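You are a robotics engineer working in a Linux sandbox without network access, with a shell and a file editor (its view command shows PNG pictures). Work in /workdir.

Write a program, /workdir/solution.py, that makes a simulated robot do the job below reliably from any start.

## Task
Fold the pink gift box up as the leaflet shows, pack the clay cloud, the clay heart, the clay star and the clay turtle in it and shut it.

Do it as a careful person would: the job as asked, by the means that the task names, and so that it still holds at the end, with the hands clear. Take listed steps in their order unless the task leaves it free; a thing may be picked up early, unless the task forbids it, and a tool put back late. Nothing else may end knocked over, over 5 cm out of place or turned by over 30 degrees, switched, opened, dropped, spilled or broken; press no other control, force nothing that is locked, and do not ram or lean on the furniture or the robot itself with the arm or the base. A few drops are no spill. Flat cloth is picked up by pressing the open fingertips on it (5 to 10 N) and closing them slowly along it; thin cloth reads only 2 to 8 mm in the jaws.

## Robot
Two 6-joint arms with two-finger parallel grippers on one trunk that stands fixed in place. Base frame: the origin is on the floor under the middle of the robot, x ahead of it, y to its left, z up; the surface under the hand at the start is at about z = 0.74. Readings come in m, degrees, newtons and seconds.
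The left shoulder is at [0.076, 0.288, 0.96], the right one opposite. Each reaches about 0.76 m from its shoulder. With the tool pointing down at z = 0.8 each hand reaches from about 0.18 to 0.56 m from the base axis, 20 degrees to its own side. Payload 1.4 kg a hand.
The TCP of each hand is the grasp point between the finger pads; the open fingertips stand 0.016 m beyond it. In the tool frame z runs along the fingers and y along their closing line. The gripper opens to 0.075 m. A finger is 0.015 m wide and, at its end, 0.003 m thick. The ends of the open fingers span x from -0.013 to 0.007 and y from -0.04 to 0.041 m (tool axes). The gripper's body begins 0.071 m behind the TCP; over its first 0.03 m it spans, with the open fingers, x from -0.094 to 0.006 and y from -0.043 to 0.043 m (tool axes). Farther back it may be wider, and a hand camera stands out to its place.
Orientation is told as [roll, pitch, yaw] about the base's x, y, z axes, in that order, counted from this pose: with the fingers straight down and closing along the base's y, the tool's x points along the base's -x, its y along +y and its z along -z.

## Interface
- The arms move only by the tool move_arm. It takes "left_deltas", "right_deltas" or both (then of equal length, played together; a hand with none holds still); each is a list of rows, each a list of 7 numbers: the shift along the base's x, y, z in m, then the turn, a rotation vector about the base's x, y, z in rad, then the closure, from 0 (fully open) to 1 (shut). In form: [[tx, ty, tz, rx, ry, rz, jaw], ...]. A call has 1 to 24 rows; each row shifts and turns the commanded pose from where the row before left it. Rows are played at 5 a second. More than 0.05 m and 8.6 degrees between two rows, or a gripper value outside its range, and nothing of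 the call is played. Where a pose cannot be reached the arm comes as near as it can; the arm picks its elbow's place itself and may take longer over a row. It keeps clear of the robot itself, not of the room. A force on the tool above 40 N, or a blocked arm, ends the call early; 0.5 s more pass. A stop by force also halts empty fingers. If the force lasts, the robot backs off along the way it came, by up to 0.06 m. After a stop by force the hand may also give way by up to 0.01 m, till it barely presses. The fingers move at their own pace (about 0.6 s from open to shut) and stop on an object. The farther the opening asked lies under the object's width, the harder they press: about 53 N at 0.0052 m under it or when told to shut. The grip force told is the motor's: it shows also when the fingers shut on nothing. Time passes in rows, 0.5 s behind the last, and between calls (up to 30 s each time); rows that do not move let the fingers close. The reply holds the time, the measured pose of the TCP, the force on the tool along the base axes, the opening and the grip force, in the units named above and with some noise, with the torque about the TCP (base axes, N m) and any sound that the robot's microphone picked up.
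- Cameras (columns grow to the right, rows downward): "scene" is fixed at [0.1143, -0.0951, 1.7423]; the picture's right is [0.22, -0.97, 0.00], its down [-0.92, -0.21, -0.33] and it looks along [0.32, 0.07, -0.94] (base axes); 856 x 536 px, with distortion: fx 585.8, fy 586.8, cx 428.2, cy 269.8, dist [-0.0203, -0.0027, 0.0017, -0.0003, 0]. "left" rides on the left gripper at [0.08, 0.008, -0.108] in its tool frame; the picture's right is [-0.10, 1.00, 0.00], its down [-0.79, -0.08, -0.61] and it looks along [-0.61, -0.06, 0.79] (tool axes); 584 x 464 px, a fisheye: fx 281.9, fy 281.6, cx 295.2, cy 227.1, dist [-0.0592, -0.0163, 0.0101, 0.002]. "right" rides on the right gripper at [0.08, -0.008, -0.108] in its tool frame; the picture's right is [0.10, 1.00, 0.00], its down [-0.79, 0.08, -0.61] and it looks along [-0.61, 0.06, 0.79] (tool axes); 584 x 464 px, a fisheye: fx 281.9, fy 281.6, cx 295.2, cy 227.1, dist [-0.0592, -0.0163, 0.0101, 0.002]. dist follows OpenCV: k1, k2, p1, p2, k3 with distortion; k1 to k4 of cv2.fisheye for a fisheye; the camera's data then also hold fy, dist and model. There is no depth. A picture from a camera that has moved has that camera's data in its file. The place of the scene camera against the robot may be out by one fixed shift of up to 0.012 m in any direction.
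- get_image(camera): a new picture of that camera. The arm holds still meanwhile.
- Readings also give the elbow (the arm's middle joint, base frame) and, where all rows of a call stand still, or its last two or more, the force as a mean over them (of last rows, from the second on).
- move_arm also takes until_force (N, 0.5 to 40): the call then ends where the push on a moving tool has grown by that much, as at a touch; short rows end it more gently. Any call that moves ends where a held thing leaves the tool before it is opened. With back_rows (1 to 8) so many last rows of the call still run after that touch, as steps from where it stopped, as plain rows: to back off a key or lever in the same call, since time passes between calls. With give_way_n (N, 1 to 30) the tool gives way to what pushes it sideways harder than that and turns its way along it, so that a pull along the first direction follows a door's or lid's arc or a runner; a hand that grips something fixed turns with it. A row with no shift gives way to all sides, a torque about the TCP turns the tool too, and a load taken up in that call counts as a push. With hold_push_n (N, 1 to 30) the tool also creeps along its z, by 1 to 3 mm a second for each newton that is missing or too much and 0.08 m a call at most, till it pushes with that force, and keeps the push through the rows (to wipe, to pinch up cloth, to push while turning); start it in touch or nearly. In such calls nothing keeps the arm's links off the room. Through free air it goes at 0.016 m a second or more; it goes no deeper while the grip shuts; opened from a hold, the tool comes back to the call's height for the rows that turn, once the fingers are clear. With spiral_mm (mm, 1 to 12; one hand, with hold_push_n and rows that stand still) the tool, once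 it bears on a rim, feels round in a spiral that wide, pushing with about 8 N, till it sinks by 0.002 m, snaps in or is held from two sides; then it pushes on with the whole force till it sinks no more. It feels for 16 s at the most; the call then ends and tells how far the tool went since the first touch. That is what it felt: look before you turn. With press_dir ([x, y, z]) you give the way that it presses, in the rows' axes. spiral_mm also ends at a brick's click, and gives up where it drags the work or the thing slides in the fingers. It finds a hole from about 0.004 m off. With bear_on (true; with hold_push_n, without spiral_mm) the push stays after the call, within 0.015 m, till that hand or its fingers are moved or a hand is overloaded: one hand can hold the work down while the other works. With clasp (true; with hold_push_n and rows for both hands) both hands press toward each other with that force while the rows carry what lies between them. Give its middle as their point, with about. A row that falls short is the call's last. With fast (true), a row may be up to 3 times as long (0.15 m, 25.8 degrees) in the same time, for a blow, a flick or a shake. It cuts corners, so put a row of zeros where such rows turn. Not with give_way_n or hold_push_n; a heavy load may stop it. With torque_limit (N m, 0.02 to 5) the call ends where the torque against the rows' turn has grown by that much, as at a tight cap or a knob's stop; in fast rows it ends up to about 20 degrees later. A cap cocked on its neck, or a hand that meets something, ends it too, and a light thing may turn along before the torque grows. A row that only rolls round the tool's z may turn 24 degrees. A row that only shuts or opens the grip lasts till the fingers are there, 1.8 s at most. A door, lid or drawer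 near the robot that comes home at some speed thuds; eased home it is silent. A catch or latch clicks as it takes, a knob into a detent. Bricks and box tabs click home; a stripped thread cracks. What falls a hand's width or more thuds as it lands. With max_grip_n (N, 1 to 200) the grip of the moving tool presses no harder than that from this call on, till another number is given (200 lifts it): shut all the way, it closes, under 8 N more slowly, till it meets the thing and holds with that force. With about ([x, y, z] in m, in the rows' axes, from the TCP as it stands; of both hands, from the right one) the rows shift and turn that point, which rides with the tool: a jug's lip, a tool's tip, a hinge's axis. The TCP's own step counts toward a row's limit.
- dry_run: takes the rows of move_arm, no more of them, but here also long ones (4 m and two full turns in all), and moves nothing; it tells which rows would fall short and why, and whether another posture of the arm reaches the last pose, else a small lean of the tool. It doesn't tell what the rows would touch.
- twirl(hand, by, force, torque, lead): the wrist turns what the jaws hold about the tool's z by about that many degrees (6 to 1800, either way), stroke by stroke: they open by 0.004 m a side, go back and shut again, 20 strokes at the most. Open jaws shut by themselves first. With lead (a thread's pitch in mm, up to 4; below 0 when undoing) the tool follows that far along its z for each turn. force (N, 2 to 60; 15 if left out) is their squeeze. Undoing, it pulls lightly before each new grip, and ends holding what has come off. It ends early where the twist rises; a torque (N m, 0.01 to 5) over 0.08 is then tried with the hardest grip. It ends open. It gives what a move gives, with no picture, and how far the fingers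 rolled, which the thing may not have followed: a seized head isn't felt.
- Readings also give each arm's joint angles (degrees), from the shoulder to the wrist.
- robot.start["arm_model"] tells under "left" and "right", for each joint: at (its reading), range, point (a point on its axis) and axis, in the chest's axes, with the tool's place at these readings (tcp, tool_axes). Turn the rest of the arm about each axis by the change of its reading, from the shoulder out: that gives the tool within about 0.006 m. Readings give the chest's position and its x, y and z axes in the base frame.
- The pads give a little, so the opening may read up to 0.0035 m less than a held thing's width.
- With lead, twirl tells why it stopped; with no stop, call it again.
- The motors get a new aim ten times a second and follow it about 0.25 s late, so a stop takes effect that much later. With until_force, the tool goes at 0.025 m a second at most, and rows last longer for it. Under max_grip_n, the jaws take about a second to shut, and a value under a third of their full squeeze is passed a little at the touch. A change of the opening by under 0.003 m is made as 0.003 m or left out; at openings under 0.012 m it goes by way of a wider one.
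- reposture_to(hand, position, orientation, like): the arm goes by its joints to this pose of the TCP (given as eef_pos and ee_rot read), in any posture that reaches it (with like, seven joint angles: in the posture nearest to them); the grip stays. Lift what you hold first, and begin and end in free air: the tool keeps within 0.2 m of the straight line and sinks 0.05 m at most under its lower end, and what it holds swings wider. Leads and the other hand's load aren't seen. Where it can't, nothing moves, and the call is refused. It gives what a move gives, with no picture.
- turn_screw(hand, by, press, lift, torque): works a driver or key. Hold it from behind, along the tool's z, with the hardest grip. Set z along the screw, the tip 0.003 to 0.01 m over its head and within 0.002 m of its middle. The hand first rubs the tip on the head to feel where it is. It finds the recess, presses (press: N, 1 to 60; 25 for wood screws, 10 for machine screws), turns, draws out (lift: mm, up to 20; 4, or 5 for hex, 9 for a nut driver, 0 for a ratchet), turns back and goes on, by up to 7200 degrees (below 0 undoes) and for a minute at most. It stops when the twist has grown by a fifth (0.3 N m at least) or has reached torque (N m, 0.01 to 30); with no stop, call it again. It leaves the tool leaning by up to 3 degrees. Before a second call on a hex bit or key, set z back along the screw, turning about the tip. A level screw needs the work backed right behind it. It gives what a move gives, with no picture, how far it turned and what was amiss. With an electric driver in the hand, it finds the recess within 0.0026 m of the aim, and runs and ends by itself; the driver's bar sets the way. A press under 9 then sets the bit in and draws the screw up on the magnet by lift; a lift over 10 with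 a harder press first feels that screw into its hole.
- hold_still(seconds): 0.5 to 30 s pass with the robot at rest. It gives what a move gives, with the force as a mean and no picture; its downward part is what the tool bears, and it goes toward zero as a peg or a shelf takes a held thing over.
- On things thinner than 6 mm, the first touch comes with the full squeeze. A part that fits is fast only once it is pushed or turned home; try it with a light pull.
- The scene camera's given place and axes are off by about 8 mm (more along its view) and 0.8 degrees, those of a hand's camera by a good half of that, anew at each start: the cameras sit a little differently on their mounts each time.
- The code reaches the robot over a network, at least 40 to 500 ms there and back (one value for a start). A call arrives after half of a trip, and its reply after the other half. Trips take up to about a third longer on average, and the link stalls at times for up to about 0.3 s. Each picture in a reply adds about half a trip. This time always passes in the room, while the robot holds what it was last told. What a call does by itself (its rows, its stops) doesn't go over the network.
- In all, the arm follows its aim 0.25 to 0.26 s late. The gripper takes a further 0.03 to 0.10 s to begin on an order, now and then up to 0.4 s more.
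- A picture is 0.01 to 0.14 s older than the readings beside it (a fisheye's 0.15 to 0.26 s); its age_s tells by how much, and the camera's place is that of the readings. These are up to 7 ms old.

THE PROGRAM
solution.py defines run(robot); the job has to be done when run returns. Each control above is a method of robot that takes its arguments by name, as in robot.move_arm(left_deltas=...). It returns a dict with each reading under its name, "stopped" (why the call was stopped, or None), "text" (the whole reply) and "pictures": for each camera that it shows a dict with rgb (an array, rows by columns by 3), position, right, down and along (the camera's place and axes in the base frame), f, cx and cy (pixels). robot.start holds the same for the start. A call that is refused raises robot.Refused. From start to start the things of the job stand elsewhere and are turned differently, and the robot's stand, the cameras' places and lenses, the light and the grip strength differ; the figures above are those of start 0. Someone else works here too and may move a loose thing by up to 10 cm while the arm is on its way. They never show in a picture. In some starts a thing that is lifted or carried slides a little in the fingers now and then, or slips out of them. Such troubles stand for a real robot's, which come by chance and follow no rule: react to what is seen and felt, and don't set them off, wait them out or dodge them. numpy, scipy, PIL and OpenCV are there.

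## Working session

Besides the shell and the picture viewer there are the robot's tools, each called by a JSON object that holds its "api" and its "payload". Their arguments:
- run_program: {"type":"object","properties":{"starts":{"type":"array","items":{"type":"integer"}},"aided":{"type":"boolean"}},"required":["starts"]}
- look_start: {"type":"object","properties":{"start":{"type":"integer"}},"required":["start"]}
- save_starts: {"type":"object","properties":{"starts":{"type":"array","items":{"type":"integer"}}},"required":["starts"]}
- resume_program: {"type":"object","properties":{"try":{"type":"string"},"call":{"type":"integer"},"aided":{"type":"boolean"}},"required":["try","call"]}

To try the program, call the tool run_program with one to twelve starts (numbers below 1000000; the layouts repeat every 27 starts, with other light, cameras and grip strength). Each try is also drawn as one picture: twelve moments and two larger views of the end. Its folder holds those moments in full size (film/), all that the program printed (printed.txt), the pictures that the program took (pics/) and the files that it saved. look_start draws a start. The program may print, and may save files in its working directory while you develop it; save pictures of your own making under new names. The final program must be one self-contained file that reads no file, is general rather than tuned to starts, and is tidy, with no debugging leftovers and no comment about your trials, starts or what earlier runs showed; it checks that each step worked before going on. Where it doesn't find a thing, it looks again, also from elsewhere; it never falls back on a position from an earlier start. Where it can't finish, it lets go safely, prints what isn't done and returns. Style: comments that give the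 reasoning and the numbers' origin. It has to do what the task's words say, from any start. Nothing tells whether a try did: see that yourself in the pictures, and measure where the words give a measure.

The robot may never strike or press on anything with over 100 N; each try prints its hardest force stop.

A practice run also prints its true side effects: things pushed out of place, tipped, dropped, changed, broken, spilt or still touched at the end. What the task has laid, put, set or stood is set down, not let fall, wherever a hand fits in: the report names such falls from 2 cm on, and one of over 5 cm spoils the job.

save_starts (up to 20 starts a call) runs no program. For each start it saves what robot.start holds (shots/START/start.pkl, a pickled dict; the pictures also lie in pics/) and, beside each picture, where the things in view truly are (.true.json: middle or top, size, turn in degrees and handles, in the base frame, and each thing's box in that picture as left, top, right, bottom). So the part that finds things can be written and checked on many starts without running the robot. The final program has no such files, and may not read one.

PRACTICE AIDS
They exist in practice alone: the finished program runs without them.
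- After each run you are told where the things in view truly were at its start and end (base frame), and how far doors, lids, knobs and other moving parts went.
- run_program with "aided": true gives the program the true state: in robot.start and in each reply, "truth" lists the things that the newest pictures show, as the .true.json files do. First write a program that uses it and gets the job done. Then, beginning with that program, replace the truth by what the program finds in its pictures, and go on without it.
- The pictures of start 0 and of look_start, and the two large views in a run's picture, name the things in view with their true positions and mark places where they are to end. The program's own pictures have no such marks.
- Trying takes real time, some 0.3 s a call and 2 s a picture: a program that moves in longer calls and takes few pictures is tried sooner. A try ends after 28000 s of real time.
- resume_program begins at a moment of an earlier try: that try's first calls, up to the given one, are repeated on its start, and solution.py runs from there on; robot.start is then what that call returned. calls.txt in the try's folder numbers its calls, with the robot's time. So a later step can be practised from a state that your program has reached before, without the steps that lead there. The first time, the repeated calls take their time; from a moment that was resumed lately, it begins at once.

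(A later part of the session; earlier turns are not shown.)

View /workdir/pics/w.jpg

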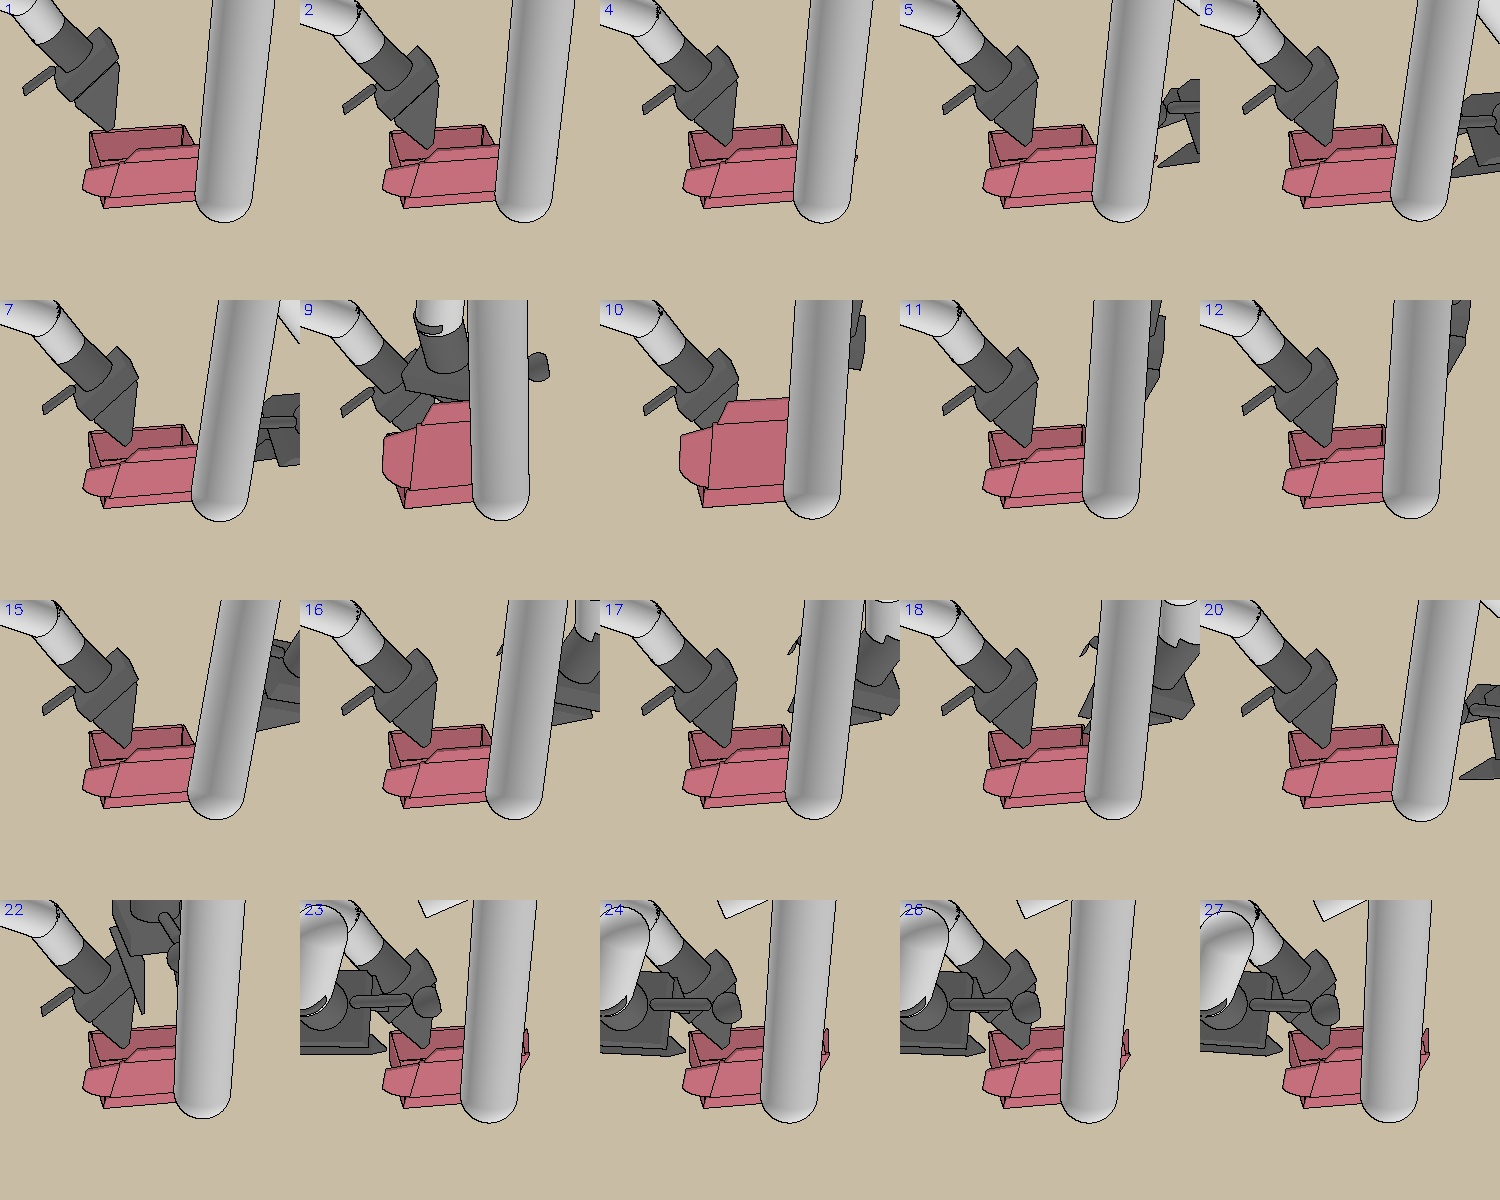

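```bash
cd /workdir; ls dev src; wc -l src/*.py dev/*.py
```

```text
dev:
calib.pkl
calib.py
calib2.py
dry.py
e1.py
e10.py
e11.py
e12.py
e13.py
e14.py
e2.py
e3.py
e4.py
e5.py
e6.py
e7.py
e8.py
e9.py
lg.sh
lib.py
mk.sh
old_a_base.py
rect.py
sheet.py
stiff.py
t1.py
t10.py
t11.py
t12.py
t13.py
t14.py
t15.py
t16.py
t17.py
t18.py
t19.py
t2.py
t20.py
t3.py
t4.py
t5.py
t6.py
t7.py
t8.py
t9.py
tw.py
twin.py
u1.py
u2.py
x_lab.py
x_ops.py
x_simple.py

src:
a_base.py
b_card.py
c_arm.py
   157 src/a_base.py
   109 src/b_card.py
   265 src/c_arm.py
    40 dev/calib.py
    33 dev/calib2.py
    35 dev/dry.py
     9 dev/e1.py
    10 dev/e10.py
    28 dev/e11.py
    29 dev/e12.py
    23 dev/e13.py
     7 dev/e14.py
    20 dev/e2.py
    31 dev/e3.py
    11 dev/e4.py
    15 dev/e5.py
     9 dev/e6.py
    13 dev/e7.py
    33 dev/e8.py
    20 dev/e9.py
     6 dev/lib.py
   133 dev/old_a_base.py
    33 dev/rect.py
     9 dev/sheet.py
    13 dev/stiff.py
    24 dev/t1.py
    13 dev/t10.py
    34 dev/t11.py
    24 dev/t12.py
    37 dev/t13.py
    19 dev/t14.py
    33 dev/t15.py
    19 dev/t16.py
    40 dev/t17.py
    50 dev/t18.py
    27 dev/t19.py
    26 dev/t2.py
    26 dev/t20.py
    15 dev/t3.py
    15 dev/t4.py
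    15 dev/t5.py
     6 dev/t6.py
     9 dev/t7.py
    23 dev/t8.py
    27 dev/t9.py
     4 dev/tw.py
   154 dev/twin.py
     7 dev/u1.py
    36 dev/u2.py
   120 dev/x_lab.py
   162 dev/x_ops.py
   123 dev/x_simple.py
  2179 total
```

```bash
cd /workdir; cat src/a_base.py src/b_card.py
```

```text
import time
import cv2
import numpy as np
from scipy.spatial.distance import cdist
from scipy.spatial.transform import Rotation

UP = np.array([0.0, 0.0, 1.0])
TOOL_DOWN = np.diag([-1.0, 1.0, -1.0])  # the tool's axes at roll = pitch = yaw = 0


def turn(rotvec):
    return cv2.Rodrigues(np.asarray(rotvec, float))[0]


def rotvec(matrix):
    return Rotation.from_matrix(matrix).as_rotvec()


def about(axis, degrees):
    return turn(np.eye(3)["xyz".index(axis)] * np.radians(degrees))


def pose(rotation=None, position=(0, 0, 0)):
    out = np.eye(4)
    if rotation is not None:
        out[:3, :3] = rotation
    out[:3, 3] = position
    return out


def inverse(frame):
    return pose(frame[:3, :3].T, -frame[:3, :3].T @ frame[:3, 3])


def apply(frame, points):
    return np.asarray(points, float) @ frame[:3, :3].T + frame[:3, 3]


def hinge(point, axis, radians):
    rotation = turn(np.asarray(axis, float) * radians)
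    return pose(rotation, point - rotation @ point)


def between(a, b, share):
    return pose(turn(share * rotvec(b[:3, :3] @ a[:3, :3].T)) @ a[:3, :3],
                a[:3, 3] + share * (b[:3, 3] - a[:3, 3]))


def gap(a, b):
    """Shift and turn, in the common axes, that lead from pose a to pose b."""
    return np.concatenate([b[:3, 3] - a[:3, 3], rotvec(b[:3, :3] @ a[:3, :3].T)])


def unit(vector):
    vector = np.asarray(vector, float)
    return vector / np.linalg.norm(vector, axis=-1, keepdims=True)


class Chain:
    """One arm: a yaw joint, three pitch joints in one upright plane, a wrist yaw and a roll."""
    REAL = [0, 1, 3, 4, 5, 6]  # the third of the seven readings belongs to no joint

    def __init__(self, model, chest):
        at = np.radians(model["at"])[self.REAL]
        points = np.array(model["point"])[self.REAL] + chest
        self.low, self.high = np.radians(model["range"])[self.REAL].T
        self.foot = points[0] * [1, 1, 0]
        # The axes of the last two joints meet in the wrist's centre.
        axes = unit(np.array(model["axis"])[self.REAL])
        wrist = points[4] + axes[4] * ((points[5] - points[4]) @ axes[4])
        self.wrist = np.array(model["tool_axes"]) @ (wrist - chest - model["tcp"])
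        # Places in the arm's plane are complex numbers: outward + i * upward.
        flat = [(p - self.foot) @ (np.cross(axes[1], UP) + 1j * UP) for p in (*points[1:4], wrist)]
        self.shoulder = flat[0]
        self.links = np.diff(flat) * np.exp(1j * np.cumsum(at[1:4]))

    def forward(self, joints):
        """The tool's pose; shoulder, elbow, wrist joint and wrist centre; the joints' axes."""
        out = np.array([np.cos(joints[0]), np.sin(joints[0]), 0])
        across = np.array([-out[1], out[0], 0])
        pitches = np.exp(-1j * np.cumsum(joints[1:4]))
        flat = self.shoulder + np.append(0, np.cumsum(self.links * pitches))
        points = self.foot + np.outer(flat.real, out) + np.outer(flat.imag, UP)
        fifth = pitches[2].real * out + pitches[2].imag * UP
        straight = pitches[2].real * UP - pitches[2].imag * out
        z = straight * np.sin(joints[4]) + across * np.cos(joints[4])
        side = straight * np.cos(joints[4]) - across * np.sin(joints[4])
        cos, sin = np.cos(joints[5]), np.sin(joints[5])
        rotation = np.array([cos * fifth - sin * side, -sin * fifth - cos * side, z]).T
        tool = pose(rotation, points[3] - rotation @ self.wrist)
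        return tool, points, np.array([UP, across, across, across, fifth, z])

    def solve(self, tool):
        """The joints for a pose, and how many degrees they have to spare (below 0: out of reach)."""
        x, z = tool[:3, 0], tool[:3, 2]
        wrist = apply(tool, self.wrist) - self.foot
        yaw = np.arctan2(wrist[1], wrist[0])
        out = np.array([np.cos(yaw), np.sin(yaw), 0])
        across = np.array([-out[1], out[0], 0])
        pitch = np.pi - np.arctan2(z @ out, -z[2])
        fifth = np.cos(pitch) * out - np.sin(pitch) * UP
        span = wrist @ out + 1j * wrist[2] - self.links[2] * np.exp(-1j * pitch) - self.shoulder
        upper, lower = np.abs(self.links[:2])
        cosine = (abs(span) ** 2 - upper ** 2 - lower ** 2) / (2 * upper * lower)
        bend = np.arccos(np.clip(cosine, -1, 1))
        rise = np.angle(span) + np.angle(upper + lower * np.exp(1j * bend))
        second = np.angle(self.links[0]) - rise
        third = np.angle(self.links[1]) - (rise - bend) - second
        joints = np.array([yaw, second, third, pitch - second - third, np.arccos(np.clip(z @ across, -1, 1)),
                           np.arctan2(np.cross(fifth, x) @ z, fifth @ x)])
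        spare = min((joints - self.low).min(), (self.high - joints).min(), 2 * (0.97 - cosine))
        return joints, np.degrees(spare)

    def torques(self, joints, point, force):
        """What the motors must give for a force at a point of the tool."""
        _, points, axes = self.forward(joints)
        pivots = np.array([self.foot, *points, points[3]])
        return (np.cross(point - pivots, force) * axes).sum(1)


class View:
    """One picture with its lens; frame is the camera's pose as told."""

    def __init__(self, picture):
        self.rgb = picture["rgb"]
        axes = np.array([picture["right"], picture["down"], picture["along"]], float).T
        self.frame = pose(Rotation.from_matrix(axes).as_matrix(), picture["position"])
        self.focal = np.array([picture["f"], picture.get("fy", picture["f"])])
        self.centre = np.array([picture["cx"], picture["cy"]])
        self.fisheye = picture.get("model") == "fisheye"
        self.dist = np.append(picture.get("dist", []), np.zeros(5))[:5]

    def project(self, points):
        """Pixels of points given in the camera's axes."""
        k = self.dist
        xy, z = points[..., :2], points[..., 2]
        if self.fisheye:
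            r = np.maximum(np.hypot(xy[..., 0], xy[..., 1]), 1e-9)
            t = np.minimum(np.arctan2(r, z), 1.5)
            s = t * t
            flat = xy * (t * (1 + s * (k[0] + s * (k[1] + s * (k[2] + s * k[3])))) / r)[..., None]
        else:
            a, b = np.moveaxis(np.clip(xy / np.maximum(z, 1e-3)[..., None], -1.8, 1.8), -1, 0)
            s = a * a + b * b
            radial = 1 + s * (k[0] + s * (k[1] + s * k[4]))
            flat = np.stack([a * radial + 2 * k[2] * a * b + k[3] * (s + 2 * a * a),
                             b * radial + k[2] * (s + 2 * b * b) + 2 * k[3] * a * b], -1)
        return flat * self.focal + self.centre

    def rays(self, pixels):
        """Unit rays, in the camera's axes, through these pixels."""
        flat = ((np.asarray(pixels, float) - self.centre) / self.focal).reshape(-1, 1, 2)
        if self.fisheye:
            flat = cv2.fisheye.undistortPoints(flat, np.eye(3), self.dist[:4])
        else:
            flat = cv2.undistortPoints(flat, np.eye(3), self.dist)
        return unit(np.column_stack([flat[:, 0], np.ones(len(flat))]))


# ---------------------------------------------------------------------------
# The card. Its own axes: origin on the table under the middle of the box's
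# floor, x toward the lid, y to the left, z up. The cut is given in mm, as
# measured on rectified pictures of the flat blank.
# ---------------------------------------------------------------------------
TABLE = 0.74
CARD = 0.0028  # thickness


def mirrored(half):
    return half + [(x, -y) for x, y in half[::-1]]


def cut():
    """Each panel: parent, a point of its crease, the way it lies from there, outline."""
    panels = {
        "floor": (None, (0, 0), (1, 0), mirrored([(81.5, 76.5), (-81.5, 76.5)])),
        "front": ("floor", (-81.5, 0), (-1, 0), mirrored([(-81.5, 77.7), (-132.5, 77.7)])),
        "rim": ("front", (-132.5, 0), (-1, 0), mirrored([(-132.5, 73.5), (-139.5, 73.5)])),
        "inner": ("rim", (-139.5, 0), (-1, 0), mirrored(
            [(-139.5, 73.5), (-187.8, 70.5), (-187.8, 59), (-190.6, 57.5), (-190.6, 25.5), (-187.8, 24)])),
        "back": ("floor", (81.5, 0), (1, 0), mirrored([(132.5, 77.7), (81.5, 77.7)])),
        "lid": ("back", (132.5, 0), (1, 0), mirrored([(286, 73), (132.5, 73)])),
        "flap": ("lid", (286, 0), (1, 0), mirrored([(329.5, 56), (286, 67)])),
    }
    for name, s in (("left", 1), ("right", -1)):
        def side(outline):
            return [(x, s * y) for x, y in outline][::s]
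        panels[name + " side"] = ("floor", (0, s * 76.5), (0, s), side(
            [(79, 76.5), (79, 127.8), (-79, 127.8), (-79, 76.5)]))
        panels[name + " front ear"] = (name + " side", (-78, 0), (-1, 0), side(
            [(-79, 79), (-79, 126), (-118, 126), (-137.5, 116), (-137.5, 79)]))
        panels[name + " back ear"] = (name + " side", (78, 0), (1, 0), side(
            [(136.5, 80), (136.5, 116), (117, 126), (79, 126), (79, 80)]))
        panels[name + " wing"] = ("lid", (0, s * 71.8), (0, s), side(
            [(278.8, 73), (263.7, 115.2), (187, 115), (172, 109), (158, 100), (145, 88), (139, 73)]))
    return panels


class Panel:
    def __init__(self, name, parent, crease, outward, outline):
        self.name, self.parent = name, parent
        self.crease = np.array([crease[0] / 1000, crease[1] / 1000, CARD / 2])
        self.outward = np.array([*outward, 0.0])
        self.axis = np.cross(self.outward, UP)  # a positive angle folds the panel up
        self.outline = np.array(outline) / 1000  # anticlockwise
        # The convex hull as eight half planes (normal, offset); some come twice.
        hull = cv2.convexHull(self.outline.astype("float32"))[:, 0].astype(float)
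        normals = unit((np.roll(hull, -1, 0) - hull)[:, ::-1] * [1, -1])
        self.bounds = np.resize(np.column_stack([normals, (normals * hull).sum(1)]), (8, 3))

    def holds(self, points):
        """Which of these points of the flat blank lie on this panel."""
        x, y = points[..., 0, None], points[..., 1, None]
        (ax, ay), (bx, by) = self.outline.T, np.roll(self.outline, -1, 0).T
        crossed = ((ay > y) != (by > y)) & (x < ax + (y - ay) * (bx - ax) / (by - ay + 1e-12))
        return crossed.sum(-1) % 2 == 1


PANELS = {name: Panel(name, *data) for name, data in cut().items()}
NAMES = list(PANELS)
FOLDS = NAMES[1:]


def carried_by(name):
    return [name] + carried_by(PANELS[name].parent) if PANELS[name].parent else []


def panel_frames(box, angles):
    """For each panel, the map from the flat blank to where the panel now is."""
    frames = {"floor": box}
    for name in FOLDS:
        panel = PANELS[name]
        frames[name] = frames[panel.parent] @ hinge(panel.crease, panel.axis, np.radians(angles[name]))
    return frames


def cut_edges(spacing=0.004):
    """Points along all cut edges (not creases): panel number, place, outward normal."""
    found = []
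    for number, panel in enumerate(PANELS.values()):
        for a, b in zip(panel.outline, np.roll(panel.outline, -1, 0)):
            count = int(np.linalg.norm(b - a) / spacing)
            normal = unit([b[1] - a[1], a[0] - b[0]])
            for share in (np.arange(count) + 0.5) / max(count, 1):
                point = a + share * (b - a)
                if not any(other.holds(point + 0.0008 * normal) for other in PANELS.values()):
                    found.append([number, *point, *normal])
    found = np.array(found)
    return found[:, 0].astype(int), found[:, 1:3], found[:, 3:]


EDGE_PANEL, EDGE_POINT, EDGE_NORMAL = cut_edges()


class Card:
    """What is known of the card: the floor's pose and every crease's angle in degrees."""

    def __init__(self, frame, angles=None):
        self.frame = frame
        self.angles = dict.fromkeys(FOLDS, 0.0) | (angles or {})

    def frames(self):
        return panel_frames(self.frame, self.angles)

    def with_angles(self, angles):
        return Card(self.frame, self.angles | angles)
```

```bash
cd /workdir; cat src/c_arm.py
```

```text
# ---------------------------------------------------------------------------
# The arms
# ---------------------------------------------------------------------------
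OPEN = 0.075
TIP = np.array([0.0, 0.0, 0.016])  # between the fingers' ends, in tool axes
GAINS = np.array([80, 80, 80, 10, 10, 10.0])  # N m per rad by which a joint yields
LAG = np.radians([0.3, 0.55, 0.55, 0.4, 0.42, 0.38])  # how far friction keeps a joint behind


class Trouble(Exception):
    """A step cannot go on as planned."""


def hand_balls(opening):
    """The gripper as balls (x, y, z, radius) in tool axes."""
    balls = []
    for depth in (0.001, 0.012, 0.026, 0.042, 0.06, 0.076):
        # A finger is a pyramid: its back slants by 45 degrees, its outer face by 16.
        radius = 0.0015 + 0.145 * depth
        for x in np.linspace(0.006 - radius, radius - 0.009 - depth, 2 + int(depth / 0.018)):
            balls += [(x, s * (opening / 2 + radius), TIP[2] - depth, radius) for s in (1, -1)]
    balls += [(x, y, -0.086, 0.016) for x in (-0.08, -0.056, -0.032, -0.008) for y in (-0.028, 0, 0.028)]
    balls += [(-0.044, 0, z, 0.034) for z in (-0.115, -0.14, -0.166)]  # the motor
    balls += [(x, 0, -0.115, 0.01) for x in (0, 0.02, 0.04, 0.06)] + [(0.085, 0, -0.112, 0.022)]  # the camera
    return np.array(balls)


class Aim:
    """A pose of the tool, the force that a point of it is to put on the world there, and the jaws' opening."""

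    def __init__(self, tool, force=(0, 0, 0), point=TIP, opening=None):
        self.tool, self.force, self.point = tool, np.array(force, float), np.array(point, float)
        self.opening = opening

    def toward(self, other, share):
        opening = None if other.opening is None else self.opening + share * (other.opening - self.opening)
        return Aim(between(self.tool, other.tool, share), self.force + share * (other.force - self.force),
                   other.point, opening)


class Arm:
    def __init__(self, name, start):
        self.name = name
        self.side = 1 if name == "left" else -1
        self.chain = Chain(start["arm_model"][name], np.array(start["chest position"]))
        self.offsets = np.zeros(6)  # true joints minus read joints
        self.trim = np.zeros(6)  # what the command needs besides, as learnt from the readings
        self.note(start)
        self.mount = inverse(self.reading) @ View(start["pictures"][name]).frame
        self.wanted_opening = OPEN
        self.restart()

    def note(self, reply):
        angles = Rotation.from_euler("xyz", reply[self.name + "_ee_rot"], degrees=True)
        self.reading = pose(angles.as_matrix() @ TOOL_DOWN, reply[self.name + "_eef_pos"])
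        self.joints = self.chain.solve(self.reading)[0]
        self.opening = reply[self.name + "_opening"]

    def restart(self):
        """After a stop the robot counts the next rows from where the tool stands."""
        self.command = self.reading
        self.goal = self.loaded = self.joints
        self.way = np.zeros(6)
        self.force, self.point = np.zeros(3), TIP

    @property
    def tool(self):
        return self.chain.forward(self.joints + self.offsets)[0]

    @property
    def aim(self):
        return Aim(self.chain.forward(self.goal + self.offsets)[0], self.force, self.point, self.wanted_opening)

    def solve(self, tool):
        """True joints for a pose, and the degrees to spare; the robot limits the joints as it reads them."""
        joints, spare = self.chain.solve(tool)
        read = joints - self.offsets
        return joints, min(spare, np.degrees(np.minimum(read - self.chain.low, self.chain.high - read).min()))

    def spare(self, tool):
        return self.solve(tool)[1]

    def command_for(self, aim):
        """The pose to ask for: beyond the aim by what the soft joints yield and their friction takes."""
        joints = self.chain.solve(aim.tool)[0]
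        self.goal, self.force, self.point = joints - self.offsets, aim.force, aim.point
        if aim.opening is not None:
            self.wanted_opening = aim.opening
        loaded = self.goal + self.chain.torques(joints, apply(aim.tool, aim.point), aim.force) / GAINS
        self.way = np.clip(self.way + (loaded - self.loaded) / np.radians(0.25), -1, 1)
        self.loaded = loaded
        return self.chain.forward(loaded + self.trim + LAG * self.way)[0]

    def balls(self, joints, hand):
        """The whole arm as balls, at these true joints."""
        tool, (shoulder, elbow, wrist, centre), _ = self.chain.forward(joints)
        links = np.vstack([np.linspace(shoulder, elbow, 5)[2:], np.linspace(elbow, wrist, 6)[1:],
                           (wrist + centre) / 2])
        return np.vstack([np.column_stack([apply(tool, hand[:, :3]), hand[:, 3]]),
                          np.column_stack([links, np.full(len(links), 0.042)])])


class Room:
    """What one arm has to keep clear of. Distances are to the surfaces, in m."""
    STAND = (0.18, 0.93)  # the plate that the arms stand on ends at this x and lies under this z

    def __init__(self, arm, other, card=None, things=(), opening=None, ignore=()):
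        self.arm = arm
        self.hand = hand_balls(arm.wanted_opening if opening is None else opening)
        self.other = other.balls(other.goal + other.offsets, hand_balls(other.wanted_opening))
        self.things = np.array([(*place, 0.025) for place in things]).reshape(-1, 4)
        names = [name for name in NAMES if name not in ignore] if card else []
        frames = card.frames() if card else {}
        self.into = np.array([inverse(frames[name]) for name in names]).reshape(-1, 4, 4)
        self.bounds = np.array([PANELS[name].bounds.T for name in names]).reshape(-1, 3, 8)

    def distances(self, joints):
        balls = self.arm.balls(joints, self.hand)
        places, radii = balls[:, :3], balls[:, 3]

        def to_balls(others):
            return (cdist(places, others[:, :3]) - radii[:, None] - others[:, 3]).min(initial=1)

        local = places @ self.into[:, :3, :3].transpose(0, 2, 1) + self.into[:, None, :3, 3]
        beside = (local[..., :2] @ self.bounds[:, :2] - self.bounds[:, 2:]).max(-1, initial=0)
        outside = np.hypot(beside, np.maximum(np.abs(local[..., 2] - CARD / 2) - CARD / 2, 0))
        low = places[:, 2] - radii < 1.0  # the upper arm rises from the stand and is no matter
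        over_stand = np.maximum(places[:, 0] - self.STAND[0], places[:, 2] - self.STAND[1]) - radii
        return {"table": (places[:, 2] - radii).min() - TABLE, "card": (outside - radii).min(initial=1),
                "things": to_balls(self.things), "stand": over_stand[low].min(initial=1),
                "arm": to_balls(self.other) - 0.01}

    def clearance(self, joints):
        return min(self.distances(joints).values())

    def route(self, start, end, margin=0.02):
        """Joint waypoints from start to end; near its ends a route may be as tight as they are."""
        chain = self.arm.chain
        ends = [(joints, self.clearance(joints)) for joints in (start, end)]
        levers = np.array([0.45, 0.45, 0.4, 0.25, 0.2, 0.12])  # m of the hand's way for each rad

        def length(a, b):
            return np.linalg.norm((a - b) * levers)

        def free(a, b):
            count = int(length(a, b) / 0.012) + 1
            for share in sorted(np.arange(1, count + 1) / count, key=lambda share: abs(share - 0.5)):
                joints = a + share * (b - a)
                need = min(margin, *(tight - 0.002 + 0.15 * length(joints, q) for q, tight in ends))
                if self.clearance(joints) < need:
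                    return False
            return True

        def exits(joints):
            """The pose itself, and places straight back from it or above it that can be had freely."""
            tool = chain.forward(joints)[0]
            found = [[joints]]
            for way in (UP, -tool[:3, 2]):
                path = [joints]
                for distance in (0.02, 0.05, 0.09, 0.14):
                    farther, spare = self.arm.solve(pose(None, way * distance) @ tool)
                    if spare < 3 or not free(path[-1], farther):
                        break
                    path = path + [farther]
                    found.append(path)
            return found

        def total(path):
            return sum(length(a, b) for a, b in zip(path, path[1:]))

        outs, ins = exits(start), [path[::-1] for path in exits(end)]
        for out, back in sorted(((a, b) for a in outs for b in ins), key=lambda pair: total(pair[0] + pair[1])):
            if free(out[-1], back[0]):
                return out[1:] + back
        chance = np.random.default_rng(0)
        for attempt in range(600):
            out, back = outs[chance.integers(len(outs))], ins[chance.integers(len(ins))]
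            via = (out[-1] + back[0]) / 2 + chance.normal(size=6) * (0.03 + attempt / 6000) / levers
            if self.arm.spare(chain.forward(via)[0]) > 5 and (via > chain.low).all() and (via < chain.high).all() \
                    and self.clearance(via) > margin and free(out[-1], via) and free(via, back[0]):
                return out[1:] + [via] + back
        raise Trouble(f"no free way for the {self.arm.name} arm")


class Rig:
    """Both arms, moved by aims in the true base frame."""

    def __init__(self, robot):
        self.robot = robot
        self.left, self.right = self.arms = Arm("left", robot.start), Arm("right", robot.start)

    def other(self, arm):
        return self.right if arm is self.left else self.left

    def move(self, paths, step=0.012, rest=0, **options):
        """Takes each arm through its aims, in step with the other; step is the way per row in m."""
        paths = {arm: aims if isinstance(aims, list) else [aims] for arm, aims in paths.items()}
        for arm, aims in paths.items():
            if any(arm.spare(aim.tool) < 0 for aim in aims):
                raise Trouble(f"the {arm.name} hand cannot reach that far")
        rows = {arm: [] for arm in paths}
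        for number in range(max(map(len, paths.values()))):
            legs = {arm: (arm.aim, aims[min(number, len(aims) - 1)]) for arm, aims in paths.items()}
            count = 1 + int(max(max(np.linalg.norm(gap(a.tool, b.tool) * [1, 1, 1, 0.15, 0.15, 0.15]) / step,
                                    np.linalg.norm(b.force - a.force) / 8) for a, b in legs.values()))
            for share in np.arange(1, count + 1) / count:
                self.add_rows(rows, {arm: arm.command_for(a.toward(b, share)) for arm, (a, b) in legs.items()})
        for _ in range(rest):
            self.add_rows(rows, {arm: arm.command for arm in paths})
        self.play(rows, options)

    @staticmethod
    def add_rows(rows, commands):
        deltas = {arm: gap(arm.command, command) for arm, command in commands.items()}
        # A row may be 0.05 m and 0.15 rad long.
        count = 1 + int(max(max(np.linalg.norm(d[:3]) / 0.049, np.linalg.norm(d[3:]) / 0.148) for d in deltas.values()))
        for arm, delta in deltas.items():
            rows[arm] += [[*map(float, delta / count), float(1 - arm.wanted_opening / OPEN)]] * count
            arm.command = commands[arm]

    def play(self, rows, options):
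        total = len(next(iter(rows.values())))
        size = -(-total // -(-total // 24))
        for first in range(0, total, size):
            try:
                reply = self.robot.move_arm(
                    **{arm.name + "_deltas": rows[arm][first:first + size] for arm in rows}, **options)
                why = reply["stopped"] or next((key for key in reply if "out of reach" in key), None)
            except self.robot.Refused as refusal:
                reply, why = self.robot.hold_still(seconds=0.5), str(refusal)
            for arm in self.arms:
                arm.note(reply)
            if why:
                for arm in rows:
                    arm.restart()
                raise Trouble(why)

    def settle(self, *arms, within=0.001):
        """In free air: brings the fingertips nearer to their aim than friction left them."""
        for _ in range(3):
            off = [arm for arm in arms if np.linalg.norm(apply(arm.tool, TIP) - apply(arm.aim.tool, TIP)) > within]
            if not off:
                return
            for arm in off:
                miss = np.clip(arm.goal - arm.joints, -0.02, 0.02)
                arm.way = np.where(np.abs(miss) > np.radians(0.15), np.sign(miss), arm.way)
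                arm.trim = np.clip(arm.trim + miss, -0.03, 0.03)
            self.move({arm: arm.aim for arm in off}, rest=1)

    def jaws(self, arm, opening, **options):
        arm.wanted_opening = opening
        self.move({arm: arm.aim}, rest=3, **options)

    def travel(self, arm, tool, room):
        """Through free air, by the joints, to a pose."""
        end, spare = arm.solve(tool)
        if spare < 0:
            raise Trouble(f"the {arm.name} hand cannot reach that far")
        path = [arm.goal + arm.offsets]
        for joints in room.route(path[0], end):
            count = 1 + int(np.abs((joints - path[-1]) / [0.08, 0.08, 0.09, 0.11, 0.11, 0.13]).max())
            path += list(np.linspace(path[-1], joints, count + 1)[1:])
        self.move({arm: [Aim(arm.chain.forward(joints)[0]) for joints in path[1:]]}, step=0.045, rest=1)
```

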